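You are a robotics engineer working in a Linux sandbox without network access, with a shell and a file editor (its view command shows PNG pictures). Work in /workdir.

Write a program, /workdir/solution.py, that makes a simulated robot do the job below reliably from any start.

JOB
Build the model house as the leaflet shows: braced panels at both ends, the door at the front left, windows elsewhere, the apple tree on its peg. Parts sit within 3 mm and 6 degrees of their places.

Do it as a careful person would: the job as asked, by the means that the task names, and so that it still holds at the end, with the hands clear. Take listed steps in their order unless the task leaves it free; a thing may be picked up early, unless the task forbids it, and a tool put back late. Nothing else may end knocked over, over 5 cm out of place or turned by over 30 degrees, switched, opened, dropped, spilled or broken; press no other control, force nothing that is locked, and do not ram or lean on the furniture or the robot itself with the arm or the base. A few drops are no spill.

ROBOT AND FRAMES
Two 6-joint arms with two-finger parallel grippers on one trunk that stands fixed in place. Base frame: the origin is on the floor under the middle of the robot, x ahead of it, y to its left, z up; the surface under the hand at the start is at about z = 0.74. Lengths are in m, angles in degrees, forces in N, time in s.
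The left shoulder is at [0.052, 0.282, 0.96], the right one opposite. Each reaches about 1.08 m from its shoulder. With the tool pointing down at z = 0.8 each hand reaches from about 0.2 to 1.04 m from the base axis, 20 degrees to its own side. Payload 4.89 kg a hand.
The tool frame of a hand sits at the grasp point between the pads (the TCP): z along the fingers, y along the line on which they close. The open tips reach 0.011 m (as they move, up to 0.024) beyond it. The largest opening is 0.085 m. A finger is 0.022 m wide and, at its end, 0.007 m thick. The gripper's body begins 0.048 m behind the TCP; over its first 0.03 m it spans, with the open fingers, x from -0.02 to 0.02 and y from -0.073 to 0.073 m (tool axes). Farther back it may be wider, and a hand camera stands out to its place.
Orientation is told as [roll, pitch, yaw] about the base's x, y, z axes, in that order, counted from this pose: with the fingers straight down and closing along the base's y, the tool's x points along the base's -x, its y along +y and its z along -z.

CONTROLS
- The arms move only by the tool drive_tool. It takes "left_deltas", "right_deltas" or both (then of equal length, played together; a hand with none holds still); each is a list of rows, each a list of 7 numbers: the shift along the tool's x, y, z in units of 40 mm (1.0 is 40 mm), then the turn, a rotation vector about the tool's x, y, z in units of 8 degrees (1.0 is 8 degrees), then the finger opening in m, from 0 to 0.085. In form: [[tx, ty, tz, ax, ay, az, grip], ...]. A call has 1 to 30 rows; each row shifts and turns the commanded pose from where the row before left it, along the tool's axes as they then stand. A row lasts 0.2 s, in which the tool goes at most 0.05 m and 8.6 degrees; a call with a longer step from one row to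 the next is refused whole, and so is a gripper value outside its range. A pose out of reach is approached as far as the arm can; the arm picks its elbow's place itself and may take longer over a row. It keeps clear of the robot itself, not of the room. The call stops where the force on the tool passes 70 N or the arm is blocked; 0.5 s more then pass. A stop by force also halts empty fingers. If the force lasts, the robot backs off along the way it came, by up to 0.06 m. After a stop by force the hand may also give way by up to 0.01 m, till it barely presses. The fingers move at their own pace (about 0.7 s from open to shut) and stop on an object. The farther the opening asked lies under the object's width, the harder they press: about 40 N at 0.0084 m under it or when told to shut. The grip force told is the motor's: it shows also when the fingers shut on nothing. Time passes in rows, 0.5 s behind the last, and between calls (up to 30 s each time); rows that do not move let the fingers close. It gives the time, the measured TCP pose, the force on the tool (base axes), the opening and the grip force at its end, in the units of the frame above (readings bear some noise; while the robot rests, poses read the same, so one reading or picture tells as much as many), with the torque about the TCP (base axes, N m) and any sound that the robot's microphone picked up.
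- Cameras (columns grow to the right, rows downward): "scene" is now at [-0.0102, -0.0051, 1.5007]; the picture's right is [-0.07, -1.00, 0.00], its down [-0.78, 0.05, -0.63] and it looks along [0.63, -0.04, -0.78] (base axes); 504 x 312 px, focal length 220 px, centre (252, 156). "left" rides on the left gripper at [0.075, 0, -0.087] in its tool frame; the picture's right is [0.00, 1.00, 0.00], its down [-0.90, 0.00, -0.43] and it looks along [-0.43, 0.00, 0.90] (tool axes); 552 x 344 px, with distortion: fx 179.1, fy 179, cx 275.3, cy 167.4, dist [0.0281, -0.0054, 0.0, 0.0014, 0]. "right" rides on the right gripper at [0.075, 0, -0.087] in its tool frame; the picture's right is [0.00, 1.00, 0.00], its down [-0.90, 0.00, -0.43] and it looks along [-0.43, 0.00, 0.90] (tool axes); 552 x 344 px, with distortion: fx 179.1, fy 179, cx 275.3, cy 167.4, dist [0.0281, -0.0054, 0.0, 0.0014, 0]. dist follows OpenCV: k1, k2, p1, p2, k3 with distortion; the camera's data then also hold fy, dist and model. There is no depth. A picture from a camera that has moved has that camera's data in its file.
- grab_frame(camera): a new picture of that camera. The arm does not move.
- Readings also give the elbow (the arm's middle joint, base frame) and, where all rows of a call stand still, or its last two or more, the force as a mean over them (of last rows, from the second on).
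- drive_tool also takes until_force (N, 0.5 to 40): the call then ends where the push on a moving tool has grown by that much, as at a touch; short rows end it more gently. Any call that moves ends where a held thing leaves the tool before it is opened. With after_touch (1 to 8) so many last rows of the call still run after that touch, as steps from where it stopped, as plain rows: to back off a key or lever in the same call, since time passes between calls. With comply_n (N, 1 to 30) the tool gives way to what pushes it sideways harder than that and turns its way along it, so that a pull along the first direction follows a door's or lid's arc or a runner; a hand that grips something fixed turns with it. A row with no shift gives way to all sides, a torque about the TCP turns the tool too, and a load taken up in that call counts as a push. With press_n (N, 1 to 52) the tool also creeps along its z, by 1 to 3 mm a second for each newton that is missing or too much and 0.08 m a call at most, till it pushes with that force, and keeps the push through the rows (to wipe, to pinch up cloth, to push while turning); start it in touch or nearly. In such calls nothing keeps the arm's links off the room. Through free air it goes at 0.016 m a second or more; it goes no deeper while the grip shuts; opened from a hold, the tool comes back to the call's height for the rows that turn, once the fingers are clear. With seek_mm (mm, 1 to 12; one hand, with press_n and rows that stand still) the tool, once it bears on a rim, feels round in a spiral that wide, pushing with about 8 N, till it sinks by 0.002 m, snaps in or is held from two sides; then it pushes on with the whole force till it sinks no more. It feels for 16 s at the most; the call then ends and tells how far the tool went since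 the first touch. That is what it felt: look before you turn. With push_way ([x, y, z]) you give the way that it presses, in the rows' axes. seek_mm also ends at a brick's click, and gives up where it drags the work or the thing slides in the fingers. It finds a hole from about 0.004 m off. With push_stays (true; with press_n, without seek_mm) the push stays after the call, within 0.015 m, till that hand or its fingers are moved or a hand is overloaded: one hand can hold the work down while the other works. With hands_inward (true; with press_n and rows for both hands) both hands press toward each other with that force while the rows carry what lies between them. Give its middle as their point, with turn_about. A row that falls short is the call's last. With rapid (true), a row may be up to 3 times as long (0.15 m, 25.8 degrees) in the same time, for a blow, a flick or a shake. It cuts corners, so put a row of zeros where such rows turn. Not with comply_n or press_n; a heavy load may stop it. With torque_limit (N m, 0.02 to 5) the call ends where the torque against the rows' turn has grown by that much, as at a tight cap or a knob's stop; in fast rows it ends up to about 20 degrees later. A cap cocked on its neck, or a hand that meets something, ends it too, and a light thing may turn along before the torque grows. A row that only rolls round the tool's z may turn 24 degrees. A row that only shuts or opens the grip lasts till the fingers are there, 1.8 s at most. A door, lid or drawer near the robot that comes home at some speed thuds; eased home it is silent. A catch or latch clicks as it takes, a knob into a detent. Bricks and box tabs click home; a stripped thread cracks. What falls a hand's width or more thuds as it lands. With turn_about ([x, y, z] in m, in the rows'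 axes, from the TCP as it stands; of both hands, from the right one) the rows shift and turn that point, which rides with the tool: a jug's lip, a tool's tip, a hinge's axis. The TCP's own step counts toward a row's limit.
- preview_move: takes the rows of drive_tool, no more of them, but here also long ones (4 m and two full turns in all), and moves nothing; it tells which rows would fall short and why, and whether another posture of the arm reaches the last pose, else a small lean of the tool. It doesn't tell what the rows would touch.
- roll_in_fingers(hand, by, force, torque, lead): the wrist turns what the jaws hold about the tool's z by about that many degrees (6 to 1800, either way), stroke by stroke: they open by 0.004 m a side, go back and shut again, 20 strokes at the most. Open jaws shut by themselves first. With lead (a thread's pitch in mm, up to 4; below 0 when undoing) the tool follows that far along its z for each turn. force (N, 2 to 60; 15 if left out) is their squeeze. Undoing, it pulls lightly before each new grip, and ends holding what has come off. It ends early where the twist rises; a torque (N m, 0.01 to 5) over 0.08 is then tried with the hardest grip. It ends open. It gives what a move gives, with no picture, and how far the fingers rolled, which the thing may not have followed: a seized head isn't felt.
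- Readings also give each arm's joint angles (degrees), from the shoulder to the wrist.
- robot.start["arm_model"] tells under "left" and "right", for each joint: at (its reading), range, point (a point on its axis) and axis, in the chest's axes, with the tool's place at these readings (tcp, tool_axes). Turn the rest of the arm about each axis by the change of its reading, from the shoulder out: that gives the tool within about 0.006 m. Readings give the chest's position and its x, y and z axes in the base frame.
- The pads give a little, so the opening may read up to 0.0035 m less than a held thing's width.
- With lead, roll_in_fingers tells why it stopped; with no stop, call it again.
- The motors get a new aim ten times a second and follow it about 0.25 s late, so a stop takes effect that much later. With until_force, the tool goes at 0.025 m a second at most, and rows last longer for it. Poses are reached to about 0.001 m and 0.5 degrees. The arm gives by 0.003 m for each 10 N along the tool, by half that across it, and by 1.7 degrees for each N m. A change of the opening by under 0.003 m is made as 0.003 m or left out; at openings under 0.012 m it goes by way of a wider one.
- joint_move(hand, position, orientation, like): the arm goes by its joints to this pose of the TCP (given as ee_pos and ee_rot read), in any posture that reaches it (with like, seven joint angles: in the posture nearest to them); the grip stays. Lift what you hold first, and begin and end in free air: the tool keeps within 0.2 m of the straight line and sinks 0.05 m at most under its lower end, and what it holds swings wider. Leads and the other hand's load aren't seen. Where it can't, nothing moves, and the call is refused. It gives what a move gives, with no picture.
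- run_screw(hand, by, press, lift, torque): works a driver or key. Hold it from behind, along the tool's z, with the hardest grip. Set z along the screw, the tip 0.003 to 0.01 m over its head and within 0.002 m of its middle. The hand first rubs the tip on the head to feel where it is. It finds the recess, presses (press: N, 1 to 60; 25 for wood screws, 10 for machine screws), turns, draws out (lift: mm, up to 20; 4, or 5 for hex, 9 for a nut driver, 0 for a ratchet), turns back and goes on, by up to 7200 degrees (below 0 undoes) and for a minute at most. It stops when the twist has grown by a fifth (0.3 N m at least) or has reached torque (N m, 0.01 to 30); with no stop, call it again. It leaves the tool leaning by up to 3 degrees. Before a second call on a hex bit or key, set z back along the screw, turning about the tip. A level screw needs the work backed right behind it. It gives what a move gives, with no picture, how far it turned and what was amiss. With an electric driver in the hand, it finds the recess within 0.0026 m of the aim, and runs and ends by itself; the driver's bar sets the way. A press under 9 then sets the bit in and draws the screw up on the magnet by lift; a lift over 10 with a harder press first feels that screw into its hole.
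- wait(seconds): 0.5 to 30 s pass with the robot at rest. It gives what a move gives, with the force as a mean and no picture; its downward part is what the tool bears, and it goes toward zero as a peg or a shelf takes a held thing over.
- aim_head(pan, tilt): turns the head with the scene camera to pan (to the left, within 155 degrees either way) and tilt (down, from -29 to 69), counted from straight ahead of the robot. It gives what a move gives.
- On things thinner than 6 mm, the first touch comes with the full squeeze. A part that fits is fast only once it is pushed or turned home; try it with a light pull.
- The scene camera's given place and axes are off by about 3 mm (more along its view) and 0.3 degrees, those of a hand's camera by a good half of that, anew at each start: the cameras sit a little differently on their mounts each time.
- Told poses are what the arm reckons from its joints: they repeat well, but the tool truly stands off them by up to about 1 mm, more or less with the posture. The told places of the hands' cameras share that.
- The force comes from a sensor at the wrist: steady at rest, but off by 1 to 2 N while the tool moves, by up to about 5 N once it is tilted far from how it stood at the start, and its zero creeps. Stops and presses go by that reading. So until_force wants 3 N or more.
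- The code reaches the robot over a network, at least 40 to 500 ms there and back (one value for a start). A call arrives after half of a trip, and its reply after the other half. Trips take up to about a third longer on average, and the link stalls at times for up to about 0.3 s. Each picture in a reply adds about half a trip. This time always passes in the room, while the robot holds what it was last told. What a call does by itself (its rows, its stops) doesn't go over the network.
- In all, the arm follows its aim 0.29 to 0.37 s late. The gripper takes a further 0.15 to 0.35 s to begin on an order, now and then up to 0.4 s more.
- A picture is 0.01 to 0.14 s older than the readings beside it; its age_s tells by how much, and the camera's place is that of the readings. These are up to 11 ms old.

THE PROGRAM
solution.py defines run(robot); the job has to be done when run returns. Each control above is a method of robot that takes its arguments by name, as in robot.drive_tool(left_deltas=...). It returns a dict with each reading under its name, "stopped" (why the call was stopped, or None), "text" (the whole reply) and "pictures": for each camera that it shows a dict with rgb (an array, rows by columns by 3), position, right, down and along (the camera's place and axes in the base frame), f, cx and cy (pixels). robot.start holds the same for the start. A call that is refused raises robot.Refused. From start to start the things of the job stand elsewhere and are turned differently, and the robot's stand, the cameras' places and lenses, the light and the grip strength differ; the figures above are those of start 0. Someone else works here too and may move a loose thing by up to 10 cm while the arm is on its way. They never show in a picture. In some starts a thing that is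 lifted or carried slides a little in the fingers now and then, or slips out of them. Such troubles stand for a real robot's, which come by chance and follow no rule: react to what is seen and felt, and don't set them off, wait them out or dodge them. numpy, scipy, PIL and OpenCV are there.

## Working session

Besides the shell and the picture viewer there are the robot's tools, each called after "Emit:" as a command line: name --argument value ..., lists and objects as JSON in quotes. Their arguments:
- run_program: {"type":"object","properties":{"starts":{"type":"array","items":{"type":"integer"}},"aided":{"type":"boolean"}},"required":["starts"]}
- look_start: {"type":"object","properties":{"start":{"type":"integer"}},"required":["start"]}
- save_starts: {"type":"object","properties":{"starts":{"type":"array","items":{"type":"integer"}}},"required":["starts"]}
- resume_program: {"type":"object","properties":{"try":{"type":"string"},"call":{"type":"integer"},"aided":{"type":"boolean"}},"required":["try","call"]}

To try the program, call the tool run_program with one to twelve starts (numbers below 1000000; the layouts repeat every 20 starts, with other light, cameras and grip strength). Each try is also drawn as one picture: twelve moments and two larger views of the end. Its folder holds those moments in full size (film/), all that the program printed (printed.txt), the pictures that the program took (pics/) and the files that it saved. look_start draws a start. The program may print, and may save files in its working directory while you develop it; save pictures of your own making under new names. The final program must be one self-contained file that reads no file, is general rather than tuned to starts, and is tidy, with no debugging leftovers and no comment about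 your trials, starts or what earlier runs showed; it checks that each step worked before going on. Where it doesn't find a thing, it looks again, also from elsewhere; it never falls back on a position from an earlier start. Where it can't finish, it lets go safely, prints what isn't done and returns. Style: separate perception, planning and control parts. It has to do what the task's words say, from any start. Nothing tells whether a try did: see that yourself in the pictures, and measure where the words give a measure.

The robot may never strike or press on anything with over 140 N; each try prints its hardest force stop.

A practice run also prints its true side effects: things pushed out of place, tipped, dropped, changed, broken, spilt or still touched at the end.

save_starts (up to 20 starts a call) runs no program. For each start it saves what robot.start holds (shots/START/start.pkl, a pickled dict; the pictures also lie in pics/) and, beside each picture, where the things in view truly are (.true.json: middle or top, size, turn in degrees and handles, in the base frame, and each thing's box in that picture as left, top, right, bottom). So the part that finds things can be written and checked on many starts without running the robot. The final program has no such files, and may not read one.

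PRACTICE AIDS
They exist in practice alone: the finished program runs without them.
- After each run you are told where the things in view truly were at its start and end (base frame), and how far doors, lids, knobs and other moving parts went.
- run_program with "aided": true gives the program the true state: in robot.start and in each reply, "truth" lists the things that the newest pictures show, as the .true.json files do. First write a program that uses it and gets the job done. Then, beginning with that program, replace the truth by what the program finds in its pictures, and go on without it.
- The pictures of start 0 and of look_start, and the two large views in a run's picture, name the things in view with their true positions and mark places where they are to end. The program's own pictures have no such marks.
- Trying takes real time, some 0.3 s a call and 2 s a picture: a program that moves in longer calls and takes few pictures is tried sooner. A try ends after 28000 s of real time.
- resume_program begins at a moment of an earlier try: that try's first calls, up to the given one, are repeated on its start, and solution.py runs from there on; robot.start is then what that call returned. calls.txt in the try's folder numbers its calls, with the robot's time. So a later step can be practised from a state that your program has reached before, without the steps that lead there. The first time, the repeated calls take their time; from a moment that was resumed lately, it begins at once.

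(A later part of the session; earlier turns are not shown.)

```bash
cd /workdir && grep -n -E "DO|PRINT|SLID|FINAL|CALL" runs/011_start3/log.txt | cut -c1-150 | head -60; echo; grep -n -E "DO|PRINT|SLID|FINAL|CALL" runs/011_start0/log.txt | cut -c1-200 | head -80
```

```text
27: 190.6 DO install 0 post right g[ 0.  0. 60.] w22 lean 0>0  p26 real 217
35: 222.1 DO install 1 post right g[ 0.  0. 60.] w22 lean 0>0  p30 real 251
38: 232.2 DO install 1 post right g[ 0.  0. 60.] w22 lean 0>0  p32 real 261
49: 267.1 DO install 2 post right g[ 0.  0. 60.] w22 lean 0>0  p37 real 304
57: 295.7 DO install 3 post right g[ 0.  0. 60.] w22 lean 0>0  p41 real 337
65: 326.2 DO install 4 post right g[ 0.  0. 60.] w22 lean 0>0  p45 real 374
73: 356.7 DO install 5 post right g[ 0.  0. 60.] w22 lean 0>0  p49 real 411
84: 392.2 DO install 6 braced panel right g[ 0.  0. 55.] w12 lean 0>0  p54 real 454
95: 422.9 DO install 7 braced panel right g[ 0.  0. 55.] w12 lean 0>0  p58 real 489
106: 453.7 DO install 8 window panel right g[ 0.  0. 55.] w12 lean 0>0  p62 real 525
117: 484.2 DO install 9 window panel right g[ 0.  0. 55.] w12 lean 0>0  p66 real 562
128: 512.9 DO install 10 window panel right g[ 0.  0. 55.] w12 lean 0>0  p70 real 595
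139: 542.9 DO install 11 door panel right g[ 0.  0. 55.] w12 lean 0>0  p74 real 632
153: 575.8 DO install 12 loft floor left g[ 0.  0. 34.] w16 lean 0>0  p79 real 675
167: 612.6 DO install 13 gable right g[ 0.  0. 44.] w14 lean 0>0  p83 real 713
176: 647.8 DO install 14 gable right g[ 0.  0. 44.] w14 lean 0>0  p87 real 749
212: 704.4 DO install 15 roof left g[ 0.  0. 92.] w18 lean 0>0  p100 real 843
222: 742.1 DO install 16 ridge strip left g[ 0.  0. 27.] w16 lean 0>0  p104 real 882
231: 766.8 DO install 17 chimney left g[ 0.  0. 35.] w24 lean 0>0  p108 real 918
240: 791.6 DO install 18 chimney left g[ 0.  0. 35.] w24 lean 0>0  p112 real 949
249: 819.0 DO install 19 apple tree right g[ 0.  0. 67.] w41 lean 0>0  p116 real 987
273: 883.7 PRINT Looking again: the gable is not where it should be.
293: 940.9 PRINT Looking again: the gable is not where it should be.
313: 997.9 PRINT Looking again: the gable is not where it should be.
333:1054.8 PRINT Looking again: the gable is not where it should be.
353:1112.1 PRINT Looking again: the gable is not where it should be.
363:1169.0 PRINT Looking again: the post is not where it should be.
383:1224.4 PRINT Looking again: the gable is not where it should be.
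403:1282.0 PRINT Looking again: the gable is not where it should be.
423:1339.6 PRINT Looking again: the gable is not where it should be.
443:1396.7 PRINT Looking again: the gable is not where it should be.
463:1454.0 PRINT Looking again: the gable is not where it should be.
483:1511.3 PRINT Looking again: the gable is not where it should be.
503:1569.0 PRINT Looking again: the gable is not where it should be.
523:1627.5 PRINT Looking again: the gable is not where it should be.
543:1684.9 PRINT Looking again: the gable is not where it should be.
563:1741.6 PRINT Looking again: the gable is not where it should be.
583:1798.2 PRINT Looking again: the gable is not where it should be.
603:1855.1 PRINT Looking again: the gable is not where it should be.
623:1911.5 PRINT Looking again: the gable is not where it should be.
643:1968.7 PRINT Looking again: the gable is not where it should be.
663:2025.8 PRINT Looking again: the gable is not where it should be.
683:2083.1 PRINT Looking again: the gable is not where it should be.
703:2140.3 PRINT Looking again: the gable is not where it should be.
723:2197.7 PRINT Looking again: the gable is not where it should be.
743:2254.4 PRINT Looking again: the gable is not where it should be.
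763:2311.7 PRINT Looking again: the gable is not where it should be.
774:2369.3 PRINT Looking again: the post is not where it should be.
809:2785.5 PRINT Stopped: the gable is nowhere to be seen. Not in place: 1 x post, 2 x gable

27: 190.6 DO install 0 post right g[ 0.  0. 66.] w22 lean 0>0  p26 real 220
35: 223.9 DO install 1 post right g[ 0.  0. 60.] w22 lean 0>0  p30 real 256
43: 249.5 DO install 2 post right g[ 0.  0. 60.] w22 lean 0>0  p34 real 284
57: 281.6 DO install 3 post right g[ 0.  0. 60.] w22 lean 0>0  p40 real 326
71: 315.8 DO install 4 post right g[ 0.  0. 60.] w22 lean 0>0  p46 real 369
97: 364.2 DO install 5 post right g[ 0.  0. 60.] w22 lean 0>0  p56 real 440
111: 397.9 DO install 6 braced panel right g[ 0.  0. 55.] w12 lean 0>0  p62 real 484
120: 428.8    CALL 196 ['press_n', 'comply_n']   
124: 438.6    CALL 201 ['press_n', 'comply_n']   
128: 448.2    CALL 206 ['press_n', 'comply_n']   
132: 457.9    CALL 211 ['press_n', 'comply_n']   
136: 467.6    CALL 216 ['press_n', 'comply_n']   
140: 477.3    CALL 221 ['press_n', 'comply_n']   
144: 487.0    CALL 226 ['press_n', 'comply_n']   
148: 496.7    CALL 231 ['press_n', 'comply_n']   
152: 506.4    CALL 236 ['press_n', 'comply_n']   
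156: 515.7    CALL 241 ['press_n', 'comply_n']   
160: 525.3    CALL 246 ['press_n', 'comply_n']   
164: 535.0    CALL 251 ['press_n', 'comply_n']   
168: 544.7    CALL 256 ['press_n', 'comply_n']   
172: 554.4    CALL 261 ['press_n', 'comply_n']   
176: 564.1    CALL 266 ['press_n', 'comply_n']   
180: 573.2    CALL 271 ['press_n', 'comply_n']   
183: 592.4    CALL 274 ['press_n', 'seek_mm']   
184: 592.4 PRINT Looking again: the braced panel does not go into its place.
189: 631.4 DO install 6 braced panel left g[ 0.  0. 39.] w12 lean 0>0  p86 real 846
199: 661.2 DO install 7 braced panel right g[ 0.  0. 55.] w12 lean 0>0  p90 real 876
210: 700.1 DO install 8 window panel right g[ 0.  0. 55.] w12 lean 0>0  p94 real 917
221: 728.7 DO install 9 window panel right g[ 0.  0. 55.] w12 lean 0>0  p98 real 949
232: 757.1 DO install 10 window panel right g[ 0.  0. 55.] w12 lean 0>0  p102 real 982
243: 786.5 DO install 11 door panel right g[ 0.  0. 55.] w12 lean 0>0  p106 real 1015
254: 815.7 DO install 12 loft floor left g[ 0.  0. 34.] w16 lean 0>0  p110 real 1051
268: 849.7 DO install 13 gable right g[ 0.  0. 44.] w14 lean 0>0  p114 real 1087
277: 886.5 DO install 14 gable right g[ 0.  0. 44.] w14 lean 0>0  p118 real 1125
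286: 913.4 DO install 15 roof left g[ 0.  0. 92.] w18 lean 0>0  p122 real 1157
296: 949.3 DO install 16 ridge strip right g[ 0.  0. 27.] w16 lean 0>0  p126 real 1193
305: 983.6 DO install 17 chimney left g[ 0.  0. 35.] w24 lean 0>0  p130 real 1230
323:1027.9 DO install 18 chimney left g[ 0.  0. 35.] w24 lean 0>0  p137 real 1294
334:1058.2 PRINT Looking again: the chimney is not where it should be.
345:1118.5    CALL 509 [] stopped in row 24 (left hand): the force on the tool passed its limit at 83 N (the readings are from after the  
346:1118.5 PRINT Looking again: the left hand did not get where it was sent.
423:1530.7 PRINT Stopped: the post is nowhere to be seen. Not in place: 4 x post, 1 x braced panel, 2 x window panel, 1 x door panel, 1 x gable, 1 x roof, 1 x ridge strip, 2 x chimney, 1 x apple tree
```

```bash
cd /workdir && grep -n -E "DO|PRINT|SLID|FINAL|CALL" runs/011_start1/log.txt | cut -c1-200 | head -64
```

```text
27: 185.1 DO install 0 post right g[ 0.  0. 60.] w22 lean 0>0  p26 real 221
35: 216.0 DO install 1 post right g[ 0.  0. 60.] w22 lean 0>0  p30 real 256
41: 239.0   SLID p34 [ 1.3   0.01 11.4 ] [ 0.    0.77 -0.02] w0.0220 [0.55 0.59] e0.83 TRUE [ 0.1 -0.3  0.4] y-0 t0
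45: 241.9 DO install 2 post right g[ 0.  0. 60.] w22 lean 0>0  p35 real 285
53: 266.4 DO install 3 post right g[ 0.  0. 60.] w22 lean 0>0  p39 real 316
59: 292.4   SLID p43 [ 1.21  0.4  -3.61] [0.04 1.72 0.02] w0.0220 [0.56 0.63] e0.59 TRUE [-0.5  0.3  0.8] y0 t0
63: 295.3 DO install 4 post right g[ 0.  0. 60.] w22 lean 0>0  p44 real 351
71: 324.0 DO install 5 post right g[ 0.  0. 60.] w22 lean 0>0  p48 real 386
85: 355.3 DO install 6 braced panel right g[ 0.  0. 55.] w12 lean 0>0  p54 real 429
94: 384.2    CALL 169 ['press_n', 'comply_n']   
98: 393.6    CALL 174 ['press_n', 'comply_n']   
102: 403.1    CALL 179 ['press_n', 'comply_n']   
106: 412.5    CALL 184 ['press_n', 'comply_n']   
110: 422.0    CALL 189 ['press_n', 'comply_n']   
114: 431.7    CALL 194 ['press_n', 'comply_n']   
118: 441.2    CALL 199 ['press_n', 'comply_n']   
122: 450.7    CALL 204 ['press_n', 'comply_n']   
126: 460.3    CALL 209 ['press_n', 'comply_n']   
130: 469.1    CALL 214 ['press_n', 'comply_n']   
134: 477.6    CALL 219 ['press_n', 'comply_n']   
143: 490.1 DO install 7 braced panel right g[ 0.  0. 55.] w12 lean 0>0  p70 real 652
154: 518.1 DO install 8 window panel right g[ 0.  0. 55.] w12 lean 0>0  p74 real 685
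165: 545.2 DO install 9 window panel right g[ 0.  0. 55.] w12 lean 0>0  p78 real 718
176: 572.1 DO install 10 window panel right g[ 0.  0. 55.] w12 lean 0>0  p82 real 749
187: 598.9 DO install 11 door panel right g[ 0.  0. 55.] w12 lean 0>0  p86 real 782
198: 625.0 DO install 12 loft floor left g[ 0.  0. 34.] w16 lean 0>0  p90 real 813
212: 658.1 DO install 13 gable right g[ 0.  0. 44.] w14 lean 0>0  p94 real 846
221: 693.2 DO install 14 gable right g[ 0.  0. 44.] w14 lean 0>0  p98 real 883
230: 717.2 DO install 15 roof left g[ 0.  0. 92.] w18 lean 0>0  p102 real 915
240: 750.7 DO install 16 ridge strip right g[ 0.  0. 27.] w16 lean 0>0  p106 real 952
249: 786.4 DO install 17 chimney left g[ 0.  0. 35.] w24 lean 0>0  p110 real 989
267: 831.6 DO install 18 chimney left g[ 0.  0. 35.] w24 lean 0>0  p117 real 1051
278: 858.8 PRINT Looking again: the chimney is not where it should be.
305:1010.4    CALL 457 []   ['left hand out of reach, approached as far as the arm can: row 26 (row 26: the arm would meet the other arm; short by 0.01 m and 2.0 degrees)']
306:1012.2    CALL 459 ['until_force']   ['left hand out of reach, approached as far as the arm can: row 1 (row 1: the arm would meet the other arm; short by 0.032 m and 7.0 degrees)']
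307:1012.2 PRINT Looking again: the left hand did not get where it was sent.
308:1013.7    CALL 460 []   ['left hand out of reach, approached as far as the arm can: row 3 (row 3: the arm would meet the other arm; short by 0.007 m and 6.0 degrees)']
309:1014.6    CALL 461 ['until_force']   ['left hand out of reach, approached as far as the arm can: row 1 (row 1: the arm would meet the other arm; short by 0.007 m and 6.0 degrees)']
310:1014.6 PRINT Looking again: the left hand did not get where it was sent.
311:1016.0    CALL 462 []   ['left hand out of reach, approached as far as the arm can: row 3 (row 3: the arm would meet the other arm; short by 0.007 m and 6.0 degrees)']
312:1017.0    CALL 463 ['until_force']   ['left hand out of reach, approached as far as the arm can: row 1 (row 1: the arm would meet the other arm; short by 0.007 m and 6.0 degrees)']
313:1017.0 PRINT Looking again: the left hand did not get where it was sent.
314:1018.4    CALL 464 []   ['left hand out of reach, approached as far as the arm can: row 3 (row 3: the arm would meet the other arm; short by 0.007 m and 6.0 degrees)']
315:1019.3    CALL 465 ['until_force']   ['left hand out of reach, approached as far as the arm can: row 1 (row 1: the arm would meet the other arm; short by 0.007 m and 6.0 degrees)']
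316:1019.3 PRINT Looking again: the left hand did not get where it was sent.
317:1020.8    CALL 466 []   ['left hand out of reach, approached as far as the arm can: row 3 (row 3: the arm would meet the other arm; short by 0.007 m and 6.0 degrees)']
318:1021.7    CALL 467 ['until_force']   ['left hand out of reach, approached as far as the arm can: row 1 (row 1: the arm would meet the other arm; short by 0.007 m and 6.0 degrees)']
319:1021.7 PRINT Looking again: the left hand did not get where it was sent.
320:1023.1    CALL 468 []   ['left hand out of reach, approached as far as the arm can: row 3 (row 3: the arm would meet the other arm; short by 0.007 m and 6.0 degrees)']
321:1024.1    CALL 469 ['until_force']   ['left hand out of reach, approached as far as the arm can: row 1 (row 1: the arm would meet the other arm; short by 0.007 m and 6.0 degrees)']
322:1024.1 PRINT Looking again: the left hand did not get where it was sent.
323:1025.5    CALL 470 []   ['left hand out of reach, approached as far as the arm can: row 3 (row 3: the arm would meet the other arm; short by 0.007 m and 6.0 degrees)']
324:1026.4    CALL 471 ['until_force']   ['left hand out of reach, approached as far as the arm can: row 1 (row 1: the arm would meet the other arm; short by 0.007 m and 6.0 degrees)']
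325:1026.4 PRINT Looking again: the left hand did not get where it was sent.
326:1027.9    CALL 472 []   ['left hand out of reach, approached as far as the arm can: row 3 (row 3: the arm would meet the other arm; short by 0.007 m and 6.0 degrees)']
327:1028.8    CALL 473 ['until_force']   ['left hand out of reach, approached as far as the arm can: row 1 (row 1: the arm would meet the other arm; short by 0.007 m and 6.0 degrees)']
328:1028.8 PRINT Looking again: the left hand did not get where it was sent.
329:1030.3    CALL 474 []   ['left hand out of reach, approached as far as the arm can: row 3 (row 3: the arm would meet the other arm; short by 0.007 m and 6.0 degrees)']
330:1031.2    CALL 475 ['until_force']   ['left hand out of reach, approached as far as the arm can: row 1 (row 1: the arm would meet the other arm; short by 0.007 m and 6.0 degrees)']
331:1031.2 PRINT Looking again: the left hand did not get where it was sent.
332:1032.6    CALL 476 []   ['left hand out of reach, approached as far as the arm can: row 3 (row 3: the arm would meet the other arm; short by 0.007 m and 6.0 degrees)']
333:1033.5    CALL 477 ['until_force']   ['left hand out of reach, approached as far as the arm can: row 1 (row 1: the arm would meet the other arm; short by 0.007 m and 6.0 degrees)']
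334:1033.5 PRINT Looking again: the left hand did not get where it was sent.
335:1035.0    CALL 478 []   ['left hand out of reach, approached as far as the arm can: row 3 (row 3: the arm would meet the other arm; short by 0.007 m and 6.0 degrees)']
```

View /workdir/runs/011_start0/film.png

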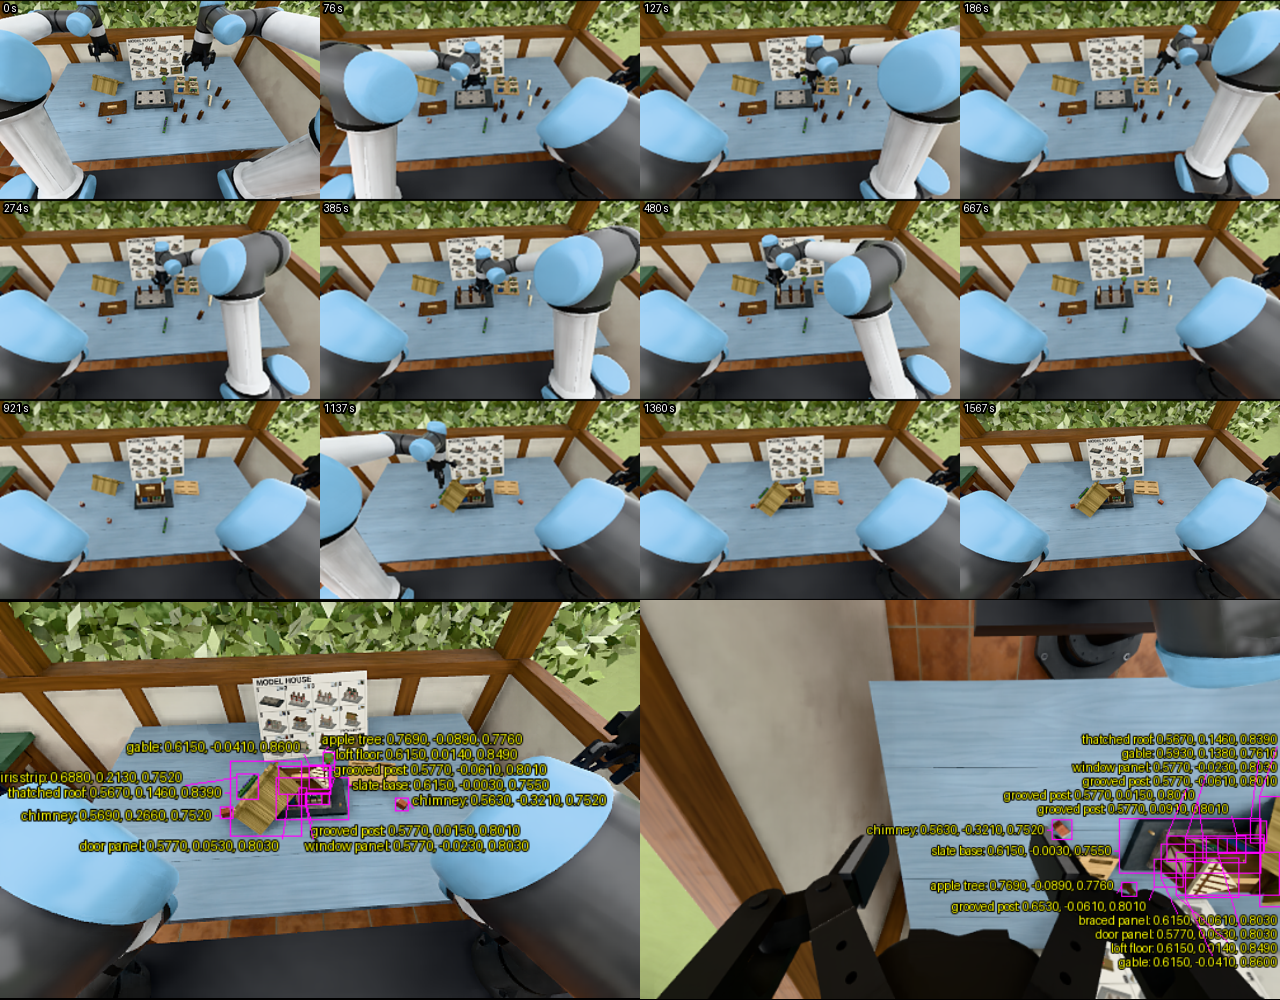

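```bash
cd /workdir && sed -n '43,50p;71,96p;111,128p;180,198p' runs/011_start0/log.txt | cut -c1-170; echo ....; sed -n '296,372p' runs/011_start0/log.txt | cut -c1-170
```

```text
 249.5 DO install 2 post right g[ 0.  0. 60.] w22 lean 0>0  p34 real 284
 254.1   follow base True p35 d[0.1 -0.7 0.0|0.0 0.0 0.0] [1.04 1.27] e0.97 TRUE [-1.   0.4  0. ] y-0 t0
 258.6   follow post True p36 d[-2.0 1.4 0.0|0.0 0.0 1.9] [0.49 0.55] e0.95 TRUE [-1.5  0.5  0.5] y-0 t0
 268.3   held p37 [-0.52 -0.21  0.12] [-0.01 -0.21 -0.01] w0.0220 [0.62 0.65] e0.74 TRUE [-1.5  0.1 -0.2] y-0 t0
 268.3   follow base True p37 d[-0.1 -0.1 0.0|0.0 0.0 -0.0] [0.96 1.19] e0.97 TRUE [-0.8  0.3  0. ] y-0 t0
 271.9   lower d[-0.1 -0.1 10.0|0.1 0.0 0.4] F [0.7, -0.5, -0.5] [0.01, 0.01, -0.02]
 271.9   held p38 [ 0.15 -0.09 -0.02] [-0.1   0.11  0.01] w0.0220 [0.62 0.65] e0.66 TRUE [-1.3 -0.5  0.5] y0 t0
 271.9   follow base True p38 d[0.0 0.0 0.0|0.0 0.0 -0.1] [0.91 1.13] e0.97 TRUE [-0.8  0.3  0. ] y-0 t0
 315.8 DO install 4 post right g[ 0.  0. 60.] w22 lean 0>0  p46 real 369
 320.9   follow base True p47 d[0.5 -0.4 0.0|0.0 0.0 -0.0] [0.87 1.09] e0.97 TRUE [-1.7  0.2  0. ] y-0 t0
 327.4   follow post True p48 d[1.0 -1.5 0.0|0.0 0.0 1.3] [0.49 0.54] e0.95 TRUE [-1.6  0.3  0.5] y-0 t0
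 338.6   held p49 [-0.49 -0.22  0.25] [-0.03 -0.26  0.03] w0.0220 [0.62 0.65] e0.73 TRUE [-1.7 -0.2  0.3] y0 t0
 338.6   follow base True p49 d[-0.2 -0.1 0.0|0.0 0.0 0.1] [0.67 0.83] e0.98 TRUE [-1.5  0.   0. ] y-0 t0
 342.1   lower d[0.1 0.3 10.5|0.1 0.3 0.1] F [0.4, 0.1, -0.1] [0.05, 0.0, -0.01]
 342.1   held p50 [ 0.53 -0.14 -0.05] [0.   0.28 0.04] w0.0220 [0.63 0.65] e0.70 TRUE [-1.8  0.1 -0. ] y-0 t0
 342.1   follow base True p50 d[-0.1 -0.0 0.0|0.0 0.0 -0.1] [0.62 0.75] e0.94 TRUE [-1.5 -0.1  0. ] y-0 t0
 345.3   lower d[0.1 -0.1 9.9|-0.0 -0.0 0.1] F [-0.8, 0.7, 0.5] [-0.05, 0.02, -0.01]
 345.3   held p51 [-0.    0.17 -0.19] [0.   0.15 0.  ] w0.0220 [0.61 0.65] e0.65 TRUE [-1.4 -0.6  0.4] y-0 t0
 345.3   follow base True p51 d[-0.0 0.1 0.0|0.0 0.0 -0.0] [0.63 0.75] e0.92 TRUE [-1.6 -0.1  0. ] y-0 t0
 348.5   lower d[-0.3 -0.1 10.2|-0.0 -0.1 0.1] F [1.0, -0.4, -0.4] [0.06, -0.06, 0.0]
 348.5   held p52 [-0.06  0.12  0.08] [ 0.02 -0.04 -0.02] w0.0220 [0.63 0.65] e0.70 TRUE [-0.9 -0.6  0.4] y-0 t0
 348.5   follow base True p52 d[-0.1 0.0 0.0|0.0 0.0 0.0] [0.62 0.75] e0.94 TRUE [-1.6 -0.2  0. ] y-0 t0
 351.6   lower d[0.7 -0.2 10.8|-0.0 -0.1 -0.4] F [-0.5, 0.0, 2.0] [0.03, 0.0, 0.02]
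 351.6   held p53 [ 0.95 -0.14 -0.13] [-0.03  0.45 -0.  ] w0.0220 [0.63 0.65] e0.66 TRUE [-0.3 -0.5 -0.4] y0 t0
 351.6   follow base True p53 d[0.0 -0.0 0.0|0.0 0.0 -0.0] [0.63 0.76] e0.90 TRUE [-1.6 -0.1  0. ] y-0 t0
 354.7   lower d[0.1 0.7 11.2|0.1 -0.1 0.1] F [-0.4, -0.3, 1.1] [0.02, 0.04, 0.01]
 354.7   held p54 [ 0.86  0.   -0.21] [0.01 0.46 0.01] w0.0220 [0.63 0.65] e0.60 TRUE [ 0.  -0.5  0.1] y-0 t1
 354.7   follow base True p54 d[0.1 0.0 0.0|0.0 0.0 0.0] [0.62 0.76] e0.90 TRUE [-1.7  0.   0. ] y-0 t0
 357.8   lower d[-0.6 -0.1 11.9|0.1 0.1 0.1] F [-0.4, 0.2, 1.4] [0.01, -0.06, 0.02]
 357.8   held p55 [ 0.21 -0.04  0.01] [-0.05  0.08  0.03] w0.0220 [0.63 0.65] e0.48 TRUE [ 0.  -0.6 -0.4] y-0 t1
 357.8   follow base True p55 d[0.2 -0.1 0.0|0.0 0.0 -0.0] [0.63 0.77] e0.96 TRUE [-1.6  0.2  0. ] y-0 t0
 361.5   lower d[0.6 -0.3 0.4|0.0 -0.0 0.1] F [0.1, 0.1, 1.5] [0.01, 0.01, 0.01]
 364.2   follow base True p56 d[-0.3 0.2 0.0|0.0 0.0 0.0] [0.77 0.96] e0.92 TRUE [-1.8 -0.1  0. ] y-0 t0
 364.2   follow post True p56 d[0.7 -0.2 0.1|-0.0 -0.1 0.6] [0.49 0.53] e0.94 TRUE [-1.1 -0.6  0.4] y-1 t0
 397.9 DO install 6 braced panel right g[ 0.  0. 55.] w12 lean 0>0  p62 real 484
 404.2   follow base True p63 d[-0.1 0.3 0.0|0.0 0.0 -0.0] [0.83 1.04] e0.95 TRUE [-1.7 -0.2  0. ] y-0 t0
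 404.2   follow post True p63 d[0.0 0.1 0.1|-0.0 0.0 -0.1] [0.3  0.38] e0.94 TRUE [-0.3  0.   0.2] y-0 t0
 404.2   follow post True p63 d[-0.1 0.1 0.2|-0.0 -0.2 0.3] [0.49 0.59] e0.90 TRUE [-1.1 -0.7  0.1] y-1 t0
 409.8   follow rack True p64 d[1.5 0.1 0.0|0.0 0.0 -0.0] [0.65 0.72] e0.75 
 409.8   follow braced panel True p64 d[0.0 -0.3 0.0|0.0 0.0 0.0] [0.14 0.27] e0.84 TRUE [-0.8  0.9  0.3] y0 t0
 419.9   held p65 [0.54 0.07 0.42] [-0.19  0.1   0.04] w0.0120 [0.2  0.28] e0.83 TRUE [-1.9 -0.7  0.7] y0 t0
 419.9   follow base True p65 d[-0.0 -0.1 0.0|0.0 0.0 0.0] [0.79 1.01] e0.95 TRUE [-1.6 -0.2  0. ] y-0 t0
 426.4   lower d[-0.3 0.8 6.8|0.3 0.2 0.2] F [0.5, -0.6, 1.1] [0.08, 0.05, -0.01]
 428.8    CALL 196 ['press_n', 'comply_n']   
 430.2   held p66 [-0.1  -0.15  0.08] [-0.02  0.01 -0.03] w0.0120 [0.08 0.19] e0.57 TRUE [-1.9  0.1 -5.2] y0 t2
 430.2   follow base True p66 d[0.3 0.0 0.0|0.0 0.0 -0.0] [0.55 0.76] e0.95 TRUE [-1.6  0.1  0. ] y-0 t0
 436.2   lower d[0.0 -0.5 6.6|-0.2 0.0 -0.2] F [0.7, 0.7, 1.3] [-0.04, 0.11, 0.01]
 438.6    CALL 201 ['press_n', 'comply_n']   
 440.0   held p67 [ 0.04 -0.22  0.09] [-0.05  0.   -0.05] w0.0120 [0.07 0.19] e0.58 TRUE [-2.1 -0.6 -4.9] y-0 t2
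 440.0   follow base True p67 d[0.2 -0.1 0.0|0.0 0.0 0.0] [0.56 0.77] e0.95 TRUE [-1.5  0.3  0. ] y-0 t0
 445.8   lower d[1.2 -0.1 9.6|-0.0 -0.2 -0.1] F [0.0, -0.1, 0.4] [0.02, -0.01, 0.01]
 448.2    CALL 206 ['press_n', 'comply_n']   
 573.2    CALL 271 ['press_n', 'comply_n']   
 574.6   held p81 [-0.06  0.13  0.09] [-0.02 -0.01  0.03] w0.0120 [0.08 0.2 ] e0.51 TRUE [-2.5 -0.2 -7.5] y-0 t0
 574.6   follow base True p81 d[-0.1 0.0 0.0|0.0 0.0 0.0] [0.58 0.79] e0.89 TRUE [-1.5  0.1  0. ] y-0 t0
 592.4    CALL 274 ['press_n', 'seek_mm']   
 592.4 PRINT Looking again: the braced panel does not go into its place.
 597.2   held p82 [-0.11 -0.03  0.05] [0.14 0.   0.02] w0.0120 [0.17 0.28] e0.66 TRUE [-3.2  0.1 -7.4] y0 t0
 631.4   follow base True p86 d[0.4 -0.8 0.0|0.0 0.0 -0.3] [2.01 2.54] e0.96 TRUE [-0.6 -0.5  0. ] y-0 t0
 631.4   follow rack True p86 d[-0.2 0.6 0.0|0.0 0.0 -0.9] [0.43 0.49] e0.89 
 631.4   follow braced panel True p86 d[-2.9 -0.5 0.0|0.0 0.0 0.3] [1.23 2.16] e0.86 TRUE [0.3 0.2 0.4] y-0 t0
 631.4 DO install 6 braced panel left g[ 0.  0. 39.] w12 lean 0>0  p86 real 846
 637.9   follow base True p87 d[-0.2 -0.4 0.0|0.0 0.0 -0.0] [0.82 1.02] e0.98 TRUE [-0.2 -0.7  0. ] y-0 t0
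 637.9   follow post True p87 d[-0.3 0.7 0.1|-0.1 -0.1 0.0] [0.34 0.39] e0.93 TRUE [ 0.1 -0.   0.1] y-0 t0
 637.9   follow post True p87 d[0.5 -0.2 0.2|0.0 -0.2 -1.3] [0.49 0.63] e0.90 TRUE [ 0.4 -0.4 -0.1] y-1 t0
 642.0   follow braced panel True p88 d[0.3 0.2 0.0|0.0 0.0 -0.7] [0.18 0.27] e0.94 TRUE [-0.  -0.   0.4] y0 t0
 651.3   held p89 [0.66 0.16 0.14] [ 0.07 -0.08  0.08] w0.0120 [0.17 0.23] e0.87 TRUE [ 0.4 -0.2  0.6] y0 t0
 651.3   follow base True p89 d[0.2 -0.2 0.0|0.0 0.0 -0.0] [0.79 0.97] e0.96 TRUE [-0.  -0.6  0. ] y-0 t0
 658.4   lower d[-0.3 0.1 -0.1|-0.2 -0.1 0.2] F [-0.1, -0.3, 0.7] [0.03, -0.06, 0.0]
 661.2   follow base True p90 d[-0.1 0.2 0.0|0.0 0.0 -0.0] [0.73 0.94] e0.95 TRUE [-0.2 -0.6  0. ] y-0 t0
 661.2   follow braced panel True p90 d[0.1 0.3 0.1|-0.1 -0.0 0.5] [0.1 0.2] e0.95 TRUE [-0.3 -0.4  0.3] y-1 t0
....
 949.3 DO install 16 ridge strip right g[ 0.  0. 27.] w16 lean 0>0  p126 real 1193
 963.1   follow base True p127 d[-0.2 0.2 0.0|0.0 0.0 0.7] [0.16 0.19] e0.89 TRUE [-0.6 -0.4  0. ] y-1 t0
 963.1   follow roof True p127 d[-0.5 -0.9 0.0|-0.1 -0.4 -0.5] [0.9  0.96] e0.95 
 968.1   follow ridge strip True p128 d[0.3 -0.6 0.0|0.0 0.0 0.9] [0.62 0.9 ] e0.87 
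 977.2   held p129 [-0.51 -0.67  0.02] [ 0.03  0.01 -0.35] w0.0160 [0.63 0.84] e0.89 
 977.2   follow base True p129 d[-0.2 0.6 0.0|0.0 0.0 -0.3] [0.15 0.17] e0.98 TRUE [-1.1 -0.6  0. ] y-1 t0
 981.1   lower d[-0.3 -0.2 0.3|0.2 0.2 -0.2] F [0.6, 0.3, 1.2] [-0.06, 0.15, 0.04]
 983.6   follow base True p130 d[0.2 0.7 0.0|0.0 0.0 -0.3] [0.17 0.19] e0.89 TRUE [-1.7 -0.4  0. ] y-0 t0
 983.6   follow ridge strip True p130 d[-0.3 -0.9 0.0|-0.0 0.1 0.2] [0.61 0.9 ] e0.89 
 983.6 DO install 17 chimney left g[ 0.  0. 35.] w24 lean 0>0  p130 real 1230
 997.1   follow base True p131 d[0.3 -1.2 0.0|0.0 0.0 -0.2] [0.18 0.22] e0.92 TRUE [-0.4 -0.2  0. ] y0 t0
 997.1   follow roof True p131 d[1.3 1.0 0.5|0.0 0.5 0.7] [0.72 0.78] e0.85 
1001.4   follow chimney True p132 d[2.1 1.3 -0.0|0.0 -0.0 -2.4] [0.64 0.75] e0.89 
1011.4   held p133 [ 0.12 -0.14  0.3 ] [-0.03 -0.18 -0.05] w0.0244 [0.64 0.8 ] e0.79 
1011.4   follow base True p133 d[-0.2 0.2 0.0|0.0 0.0 0.3] [0.19 0.23] e0.97 TRUE [-0.7 -0.4  0. ] y-0 t0
1015.2   lower d[-0.4 0.2 7.0|-0.3 0.3 0.2] F [-0.2, 0.5, -0.8] [-0.07, -0.03, -0.02]
1015.2   held p134 [-0.59 -0.26 -0.05] [-0.01 -0.26 -0.04] w0.0244 [0.66 0.8 ] e0.79 
1015.2   follow base True p134 d[0.2 -0.2 0.0|0.0 0.0 -0.1] [0.19 0.23] e0.69 TRUE [-0.4 -0.2  0. ] y-0 t0
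1018.5   lower d[-0.6 -0.8 7.4|0.1 0.0 -0.2] F [-0.4, -0.5, 0.6] [-0.04, -0.1, 0.01]
1018.5   held p135 [0.09 0.18 0.16] [-0.   -0.19 -0.01] w0.0244 [0.65 0.8 ] e0.74 
1018.5   follow base True p135 d[-0.3 0.1 0.0|0.0 0.0 -0.0] [0.19 0.24] e0.74 TRUE [-0.5 -0.5  0. ] y-0 t0
1021.6   lower d[0.1 0.4 8.4|0.1 -0.3 -0.2] F [-0.2, 0.4, 0.7] [-0.11, -0.01, 0.01]
1021.6   held p136 [-0.33  0.11 -0.05] [-0.04 -0.12 -0.01] w0.0244 [0.65 0.8 ] e0.81 
1021.6   follow base True p136 d[0.6 -0.0 0.0|0.0 0.0 -0.3] [0.2  0.23] e0.71 TRUE [-0.4  0.   0. ] y0 t0
1025.2   lower d[-0.2 0.0 -0.5|0.0 -0.1 0.1] F [-0.2, 0.6, 0.6] [-0.07, -0.01, 0.01]
1027.9   follow base True p137 d[-0.5 0.0 0.0|0.0 0.0 0.1] [0.17 0.22] e0.96 TRUE [-0.4 -0.5  0. ] y0 t0
1027.9   follow chimney True p137 d[-0.4 -0.5 0.1|-0.2 0.1 -0.3] [0.67 0.75] e0.81 
1027.9 DO install 18 chimney left g[ 0.  0. 35.] w24 lean 0>0  p137 real 1294
1032.4   follow base True p138 d[-0.0 -0.0 0.0|0.0 0.0 -0.1] [0. 0.] e0.60 TRUE [-0.4 -0.5  0. ] y0 t0
1032.4   follow roof True p138 d[-0.5 0.3 -0.8|-0.0 -0.1 0.0] [0.7  0.75] e0.95 
1039.4   follow chimney True p139 d[3.1 1.7 -0.0|0.0 0.0 0.1] [0.64 0.76] e0.89 
1051.1   held p140 [ 0.29 -0.03  0.22] [-0.02 -0.25 -0.01] w0.0244 [0.66 0.8 ] e0.74 
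1051.1   follow base True p140 d[0.0 0.0 0.0|0.0 0.0 0.0] [0. 0.] e0.50 TRUE [-0.4 -0.5  0. ] y0 t0
1055.0   lower d[-0.4 0.1 -3.6|-0.2 -0.0 0.3] F [-0.3, 0.6, -0.3] [-0.08, -0.05, 0.02]
1055.0   held p141 [-0.35  0.08 -0.01] [-0.06 -0.11 -0.01] w0.0244 [0.67 0.8 ] e0.80 
1055.0   follow base True p141 d[0.0 0.0 0.0|0.0 0.0 0.0] [0. 0.] e0.50 TRUE [-0.4 -0.5  0. ] y0 t0
1058.2   follow base True p142 d[0.0 0.0 0.0|0.0 0.0 0.0] [0. 0.] e0.50 TRUE [-0.4 -0.5  0. ] y0 t0
1058.2   follow chimney False p142 d[0.0 0.0 0.0|0.0 0.0 0.0] [-0.73  0.76] e0.11 
1058.2 PRINT Looking again: the chimney is not where it should be.
1090.6   follow base True p146 d[0.6 1.0 0.0|0.0 0.0 0.5] [1.15 1.24] e0.93 TRUE [-1.5  0.1  0. ] y-0 t0
1090.6   follow rack True p146 d[0.5 2.1 0.0|0.0 0.0 0.3] [3.87 4.1 ] e0.87 
1090.6   follow roof False p146 d[0.0 0.0 0.0|0.0 0.0 0.0] [-2.13  2.88] e0.16 
1090.6   follow ridge strip False p146 d[0.0 0.0 0.0|0.0 0.0 0.0] [-2.73  3.99] e0.03 
1090.6   follow chimney False p146 d[0.0 0.0 0.0|0.0 0.0 0.0] [-3.21  3.45] e0.08 
1090.6   follow chimney False p146 d[0.0 0.0 0.0|0.0 0.0 0.0] [-2.21  3.06] e0.07 
1090.6 locate roof True p146 (531.2 243.8 748.4 y92.7 t107.1) [0.32 1.06] e0.11  3s
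1090.6 locate ridge strip True p146 (688.3 209.7 755.5 y115.8 t178.1) [0.78 2.62] e0.65  4s
1090.6 locate chimney True p146 (552.1 -337.1 750.3 y135.7 t84.9) [2.33 3.19] e0.85  4s
1090.6 locate chimney True p146 (562.5 283.2 750.7 y-80.3 t84.4) [0.33 0.41] e0.89  5s
1118.5    CALL 509 [] stopped in row 24 (left hand): the force on the tool passed its limit at 83 N (the readings are from after the  
1118.5 PRINT Looking again: the left hand did not get where it was sent.
1136.6   follow base False p150 d[0.0 0.0 0.0|0.0 0.0 0.0] [-0.88  1.59] e0.30 TRUE [-1.5  0.1  0. ] y-0 t0
1136.6 locate base False p150 4s
1136.6   follow rack False p150 d[0.0 0.0 0.0|0.0 0.0 0.0] [0.04 1.67] e0.25 
1136.6   follow roof False p150 d[0.0 0.0 0.0|0.0 0.0 0.0] [-0.63  1.71] e0.06 
1136.6   follow apple tree False p150 d[0.0 0.0 0.0|0.0 0.0 0.0] [-0.18  2.35] e0.36 
1136.6 locate base False p150 5s
1136.6 locate roof True p150 (614.2 103.3 833.6 y137.6 t121.4) [3.87 4.05] e0.09  6s
1136.6 locate apple tree False p150 5s
1178.8 locate base False p154 5s
1178.8   follow rack True p154 d[0.9 -1.9 0.0|0.0 0.0 -0.6] [2.09 2.7 ] e0.81 
1178.8   follow ridge strip False p154 d[0.0 0.0 0.0|0.0 0.0 0.0] [-0.12  3.61] e0.22 
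1178.8   follow chimney False p154 d[0.0 0.0 0.0|0.0 0.0 0.0] [-0.33  3.03] e0.18 
1178.8 locate base False p154 4s
1178.8 locate roof True p154 (609.8 123.4 808.9 y112.3 t114.0) [3.02 4.4 ] e0.08  4s
1178.8 locate ridge strip False p154 4s
1178.8 locate apple tree True p154 (770.7 -89.7 739.9 y133.1 t0.2) [0.61 0.84] e0.75  3s
1178.8 locate chimney False p154 4s
1235.6 locate base True p158 (613.9 15.7 740.0 y-89.5 t0.0) [0.43 1.85] e0.65 TRUE [ 0.9 -1.2  0. ] y-1 t0 4s
1235.6   follow rack True p158 d[-1.1 -0.2 0.0|0.0 0.0 0.3] [4.21 4.43] e0.85 
1235.6   follow chimney True p158 d[1.8 0.1 -1.7|0.0 -0.2 -0.0] [3.3  3.74] e0.89 
1235.6 locate ridge strip True p158 (685.2 208.0 740.0 y151.9 t0.0) [0.6  0.67] e0.91  4s
1235.6 locate chimney False p158 4s
1272.6   follow base True p162 d[0.7 2.4 0.0|0.0 0.0 -0.2] [0.77 1.09] e0.81 TRUE [-1.4 -0.6  0. ] y-0 t0
1272.6   follow rack True p162 d[0.4 1.8 0.0|0.0 0.0 -0.1] [1.75 1.9 ] e0.93 
1272.6   follow gable False p162 d[0.0 0.0 0.0|0.0 0.0 0.0] [-1.05  2.85] e0.10 TRUE [ -22.8   46.9 -113.3] y1 t122
1272.6   follow ridge strip False p162 d[0.0 0.0 0.0|0.0 0.0 0.0] [-0.66  2.5 ] e0.12 
```

```bash
cd /workdir && sed -n '85,100p;130,142p' runs/011_start1/log.txt | cut -c1-170; echo ....; sed -n '249,305p' runs/011_start1/log.txt | cut -c1-170
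```

```text
 355.3 DO install 6 braced panel right g[ 0.  0. 55.] w12 lean 0>0  p54 real 429
 361.0   follow base True p55 d[0.1 0.3 0.0|0.0 0.0 0.0] [0.86 1.03] e0.99 TRUE [-0.6  0.2  0. ] y-0 t0
 361.0   follow post True p55 d[-0.3 0.1 0.1|-0.0 -0.1 -0.3] [0.34 0.37] e0.85 TRUE [0.1 0.6 0.2] y1 t0
 361.0   follow post True p55 d[-0.1 -0.1 0.2|-0.2 0.1 -0.5] [0.54 0.6 ] e0.94 TRUE [-0.3 -0.2 -0. ] y0 t0
 366.2   follow rack True p56 d[0.3 0.2 0.0|0.0 0.0 0.3] [0.67 0.71] e0.88 
 366.2   follow braced panel True p56 d[0.1 0.3 0.0|0.0 0.0 0.1] [0.11 0.27] e0.92 TRUE [-0.5  0.1  0.4] y-0 t0
 375.6   held p57 [ 0.39 -0.19  0.2 ] [-0.06  0.04  0.07] w0.0120 [0.18 0.27] e0.71 TRUE [ 0.4  0.4 -5.4] y0 t0
 375.6   follow base True p57 d[0.2 0.2 0.0|0.0 0.0 0.0] [0.83 0.99] e0.97 TRUE [-0.8  0.3  0. ] y-0 t0
 381.9   lower d[-0.4 -0.3 5.1|0.1 0.1 0.2] F [-0.3, -0.3, 0.2] [0.05, -0.07, 0.01]
 384.2    CALL 169 ['press_n', 'comply_n']   
 385.4   held p58 [-0.12  0.33  0.07] [ 0.05 -0.    0.11] w0.0120 [0.06 0.18] e0.52 TRUE [-0.3 -0.1 -4.7] y0 t0
 385.4   follow base True p58 d[-0.2 -0.3 0.0|0.0 0.0 0.0] [0.56 0.76] e0.98 TRUE [-0.5  0.1  0. ] y-0 t0
 391.3   lower d[-0.6 0.6 4.9|0.0 0.1 0.1] F [-0.3, -0.1, 0.7] [0.03, -0.03, 0.03]
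 393.6    CALL 174 ['press_n', 'comply_n']   
 394.8   held p59 [-0.05  0.06  0.11] [-0.01 -0.    0.01] w0.0120 [0.06 0.18] e0.53 TRUE [ 0.2  0.  -4.5] y0 t0
 394.8   follow base True p59 d[0.1 -0.1 0.0|0.0 0.0 -0.0] [0.57 0.75] e0.99 TRUE [-0.4  0.2  0. ] y-0 t0
 469.1    CALL 214 ['press_n', 'comply_n']   
 470.4   held p67 [0.47 0.07 0.37] [ 0.01 -0.09  0.11] w0.0120 [0.11 0.21] e0.71 TRUE [ 0.5  0.6 -2.6] y0 t0
 470.4   follow base True p67 d[-0.0 0.2 0.0|0.0 0.0 0.1] [0.6  0.79] e0.98 TRUE [-0.6  0.3  0. ] y-0 t0
 475.2   lower d[0.9 0.5 25.2|0.0 -0.2 0.1] F [2.7, -0.2, -0.6] [0.0, -0.08, 0.01]
 477.6    CALL 219 ['press_n', 'comply_n']   
 478.7   held p68 [0.47 0.22 0.18] [ 0.05 -0.1   0.  ] w0.0120 [0.1 0.2] e0.79 TRUE [ 1.4  0.4 -2.3] y0 t0
 478.7   follow base True p68 d[-0.1 -0.0 0.0|0.0 0.0 -0.1] [0.61 0.81] e0.98 TRUE [-0.5  0.2  0. ] y-0 t0
 481.3   lower d[0.8 0.3 69.0|0.2 -0.2 0.2] F [-0.3, 0.3, 0.6] [-0.03, -0.04, 0.01]
 481.3   held p69 [ 0.05 -0.01  0.45] [ 0.13 -0.04 -0.08] w0.0120 [0.18 0.27] e0.85 TRUE [ 1.   0.6 -2.2] y-0 t0
 481.3   follow base True p69 d[-0.0 0.2 0.0|0.0 0.0 -0.0] [0.79 0.98] e0.98 TRUE [-0.7  0.2  0. ] y-0 t0
 487.6   lower d[1.2 0.7 1.7|0.0 -0.3 -0.2] F [0.5, 0.1, 1.0] [0.0, -0.06, 0.03]
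 490.1   follow base True p70 d[0.2 -0.2 0.0|0.0 0.0 -0.0] [0.75 0.94] e0.99 TRUE [-0.5  0.5  0. ] y-0 t0
 490.1   follow braced panel True p70 d[-0.2 0.6 0.0|-0.1 -0.2 -0.3] [0.07 0.21] e0.98 TRUE [-1.   0.4  0.3] y-0 t0
....
 786.4 DO install 17 chimney left g[ 0.  0. 35.] w24 lean 0>0  p110 real 989
 802.9   follow base True p111 d[0.1 -0.7 0.0|0.0 0.0 -0.1] [0.17 0.22] e0.96 TRUE [1.4 0.5 0. ] y0 t0
 802.9   follow roof True p111 d[0.9 0.5 0.4|0.2 0.2 -0.1] [0.7  0.77] e0.83 
 807.4   follow chimney True p112 d[2.3 0.4 0.0|-0.0 0.0 0.3] [0.64 0.76] e0.84 
 816.5   held p113 [-0.86  0.09  0.05] [-0.07 -0.14  0.04] w0.0245 [0.67 0.8 ] e0.80 
 816.5   follow base True p113 d[-0.1 0.3 0.0|0.0 0.0 0.1] [0.21 0.23] e0.97 TRUE [1.  0.5 0. ] y0 t0
 820.0   lower d[-0.1 -0.4 7.1|-0.2 0.1 -0.0] F [0.2, -0.3, -1.8] [0.06, 0.01, 0.0]
 820.0   held p114 [-0.2  -0.35  0.07] [-0.03 -0.15  0.01] w0.0245 [0.69 0.8 ] e0.79 
 820.0   follow base True p114 d[0.1 0.0 0.0|0.0 0.0 -0.1] [0.19 0.23] e0.94 TRUE [1.  0.5 0. ] y0 t0
 822.9   lower d[-0.2 0.0 7.5|0.1 -0.0 0.1] F [-0.4, 0.1, -1.1] [0.01, -0.08, 0.0]
 822.9   held p115 [-0.1  -0.12  0.22] [-0.02 -0.21  0.01] w0.0245 [0.62 0.8 ] e0.77 
 822.9   follow base True p115 d[0.2 0.2 0.0|0.0 0.0 0.2] [0.18 0.23] e0.94 TRUE [0.7 0.7 0. ] y0 t0
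 825.8   lower d[0.7 0.3 8.6|-0.2 -0.0 -0.1] F [-0.2, 0.0, -0.2] [0.0, -0.02, 0.01]
 825.8   held p116 [-0.29  0.02  0.12] [ 0.01 -0.2   0.02] w0.0245 [0.67 0.8 ] e0.79 
 825.8   follow base True p116 d[-0.2 -0.3 0.0|0.0 0.0 -0.1] [0.19 0.24] e0.96 TRUE [1.1 0.5 0. ] y0 t0
 829.1   lower d[0.4 0.1 -0.4|0.1 -0.1 -0.0] F [0.4, -0.6, 0.5] [0.1, 0.08, 0.01]
 831.6   follow base True p117 d[-0.5 -0.1 0.0|0.0 0.0 0.0] [0.2  0.22] e0.96 TRUE [ 1.2 -0.   0. ] y0 t0
 831.6   follow chimney True p117 d[0.3 -0.3 -0.0|0.1 0.0 -0.2] [0.64 0.75] e0.84 
 831.6 DO install 18 chimney left g[ 0.  0. 35.] w24 lean 0>0  p117 real 1051
 836.1   follow base True p118 d[0.0 0.0 0.0|0.0 0.0 0.0] [0. 0.] e0.40 TRUE [ 1.2 -0.   0. ] y0 t0
 836.1   follow roof True p118 d[-0.4 -0.4 -0.7|0.1 -0.2 -0.1] [0.67 0.75] e0.96 
 841.6   follow chimney True p119 d[1.6 -1.9 0.0|0.0 0.0 0.0] [0.69 0.75] e0.86 
 852.3   held p120 [-0.82  0.04  0.26] [ 0.03 -0.46 -0.01] w0.0245 [0.65 0.8 ] e0.80 
 852.3   follow base True p120 d[0.0 0.0 0.0|0.0 0.0 0.0] [0. 0.] e0.50 TRUE [ 1.2 -0.   0. ] y0 t0
 855.9   lower d[0.1 -0.0 -4.2|-0.1 -0.0 -0.1] F [0.3, -0.4, -0.3] [0.07, 0.04, 0.01]
 855.9   held p121 [ 0.09 -0.22  0.18] [ 0.11 -0.1  -0.03] w0.0245 [0.65 0.8 ] e0.78 
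 855.9   follow base True p121 d[0.0 0.0 0.0|0.0 0.0 0.0] [0. 0.] e0.50 TRUE [ 1.2 -0.   0. ] y0 t0
 858.8   follow base True p122 d[0.0 0.0 0.0|0.0 0.0 0.0] [0. 0.] e0.50 TRUE [ 1.2 -0.   0. ] y0 t0
 858.8   follow chimney False p122 d[0.0 0.0 0.0|0.0 0.0 0.0] [-0.76  0.76] e0.07 
 858.8 PRINT Looking again: the chimney is not where it should be.
 889.8   follow base True p126 d[0.1 1.1 0.0|0.0 0.0 0.3] [1.08 1.11] e0.92 TRUE [-0.   0.1  0. ] y-0 t0
 889.8   follow rack True p126 d[0.4 0.3 0.0|0.0 0.0 0.1] [3.6  3.81] e0.98 
 889.8   follow roof False p126 d[0.0 0.0 0.0|0.0 0.0 0.0] [-1.85  2.82] e0.15 
 889.8   follow ridge strip False p126 d[0.0 0.0 0.0|0.0 0.0 0.0] [-3.63  4.13] e0.08 
 889.8   follow chimney False p126 d[0.0 0.0 0.0|0.0 0.0 0.0] [-2.8   3.07] e0.11 
 889.8   follow chimney False p126 d[0.0 0.0 0.0|0.0 0.0 0.0] [-3.3   3.65] e0.11 
 889.8 locate roof True p126 (628.4 115.2 795.7 y-55.2 t126.6) [0.94 1.71] e0.15  5s
 889.8 locate ridge strip True p126 (587.9 212.6 749.0 y-26.1 t97.0) [0.73 1.11] e0.51  4s
 889.8 locate chimney True p126 (244.6 -326.4 751.4 y157.5 t85.1) [1.29 1.6 ] e0.82  3s
 889.8 locate chimney True p126 (665.0 208.0 750.3 y-146.1 t86.1) [0.78 3.15] e0.68  4s
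 932.0   follow base False p130 d[0.0 0.0 0.0|0.0 0.0 0.0] [-0.56  1.  ] e0.17 TRUE [-0.   0.1  0. ] y-0 t0
 932.0 locate base False p130 3s
 932.0   follow rack True p130 d[0.0 0.0 0.0|0.0 0.0 0.0] [-0.02  0.03] e0.13 
 932.0   follow ridge strip False p130 d[0.0 0.0 0.0|0.0 0.0 0.0] [-3.64  3.64] e0.02 
 932.0   follow apple tree False p130 d[0.0 0.0 0.0|0.0 0.0 0.0] [-0.51  0.59] e0.01 
 932.0 locate base False p130 4s
 932.0 locate roof True p130 (594.4 -39.5 757.9 y-110.3 t73.3) [2.7  3.44] e0.10  4s
 932.0 locate ridge strip True p130 (713.8 -200.0 752.3 y-128.4 t94.2) [0.44 0.55] e0.22  3s
 932.0 locate apple tree False p130 4s
 979.9 locate base False p134 5s
 979.9   follow rack True p134 d[0.9 0.0 0.0|0.0 0.0 0.0] [2.74 3.02] e0.91 
 979.9   follow roof False p134 d[0.0 0.0 0.0|0.0 0.0 0.0] [-0.31  0.61] e0.10 
 979.9 locate base False p134 4s
 979.9 locate roof False p134 4s
 979.9 locate ridge strip True p134 (776.6 -281.9 790.9 y-76.7 t116.0) [0.48 2.58] e0.13  4s
 979.9 locate apple tree True p134 (773.6 -273.1 740.0 y74.9 t0.0) [1.3  2.92] e0.77  4s
1010.4    CALL 457 []   ['left hand out of reach, approached as far as the arm can: row 26 (row 26: the arm would meet the other arm; short by 0.01 m and 2.0 degrees)']
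```

```bash
cd /workdir && cat mont.py && python - <<'EOF'
import cv2,numpy as np
ims=[cv2.imread(f'runs/011_start0/p{n:03d}.png') for n in (131,133,136,137,138,140,141,142)]
rows=[np.hstack(ims[i:i+2]) for i in range(0,8,2)]
cv2.imwrite('v/a.png',np.vstack(rows))
EOF
```

```text
import cv2,numpy as np,sys
def mont(ims,cols):
    h=max(i.shape[0] for i in ims); w=max(i.shape[1] for i in ims)
    rows=(len(ims)+cols-1)//cols
    M=np.zeros((rows*h,cols*w,3),np.uint8)
    for k,i in enumerate(ims):
        r,c=divmod(k,cols); M[r*h:r*h+i.shape[0],c*w:c*w+i.shape[1]]=i
    return M
```

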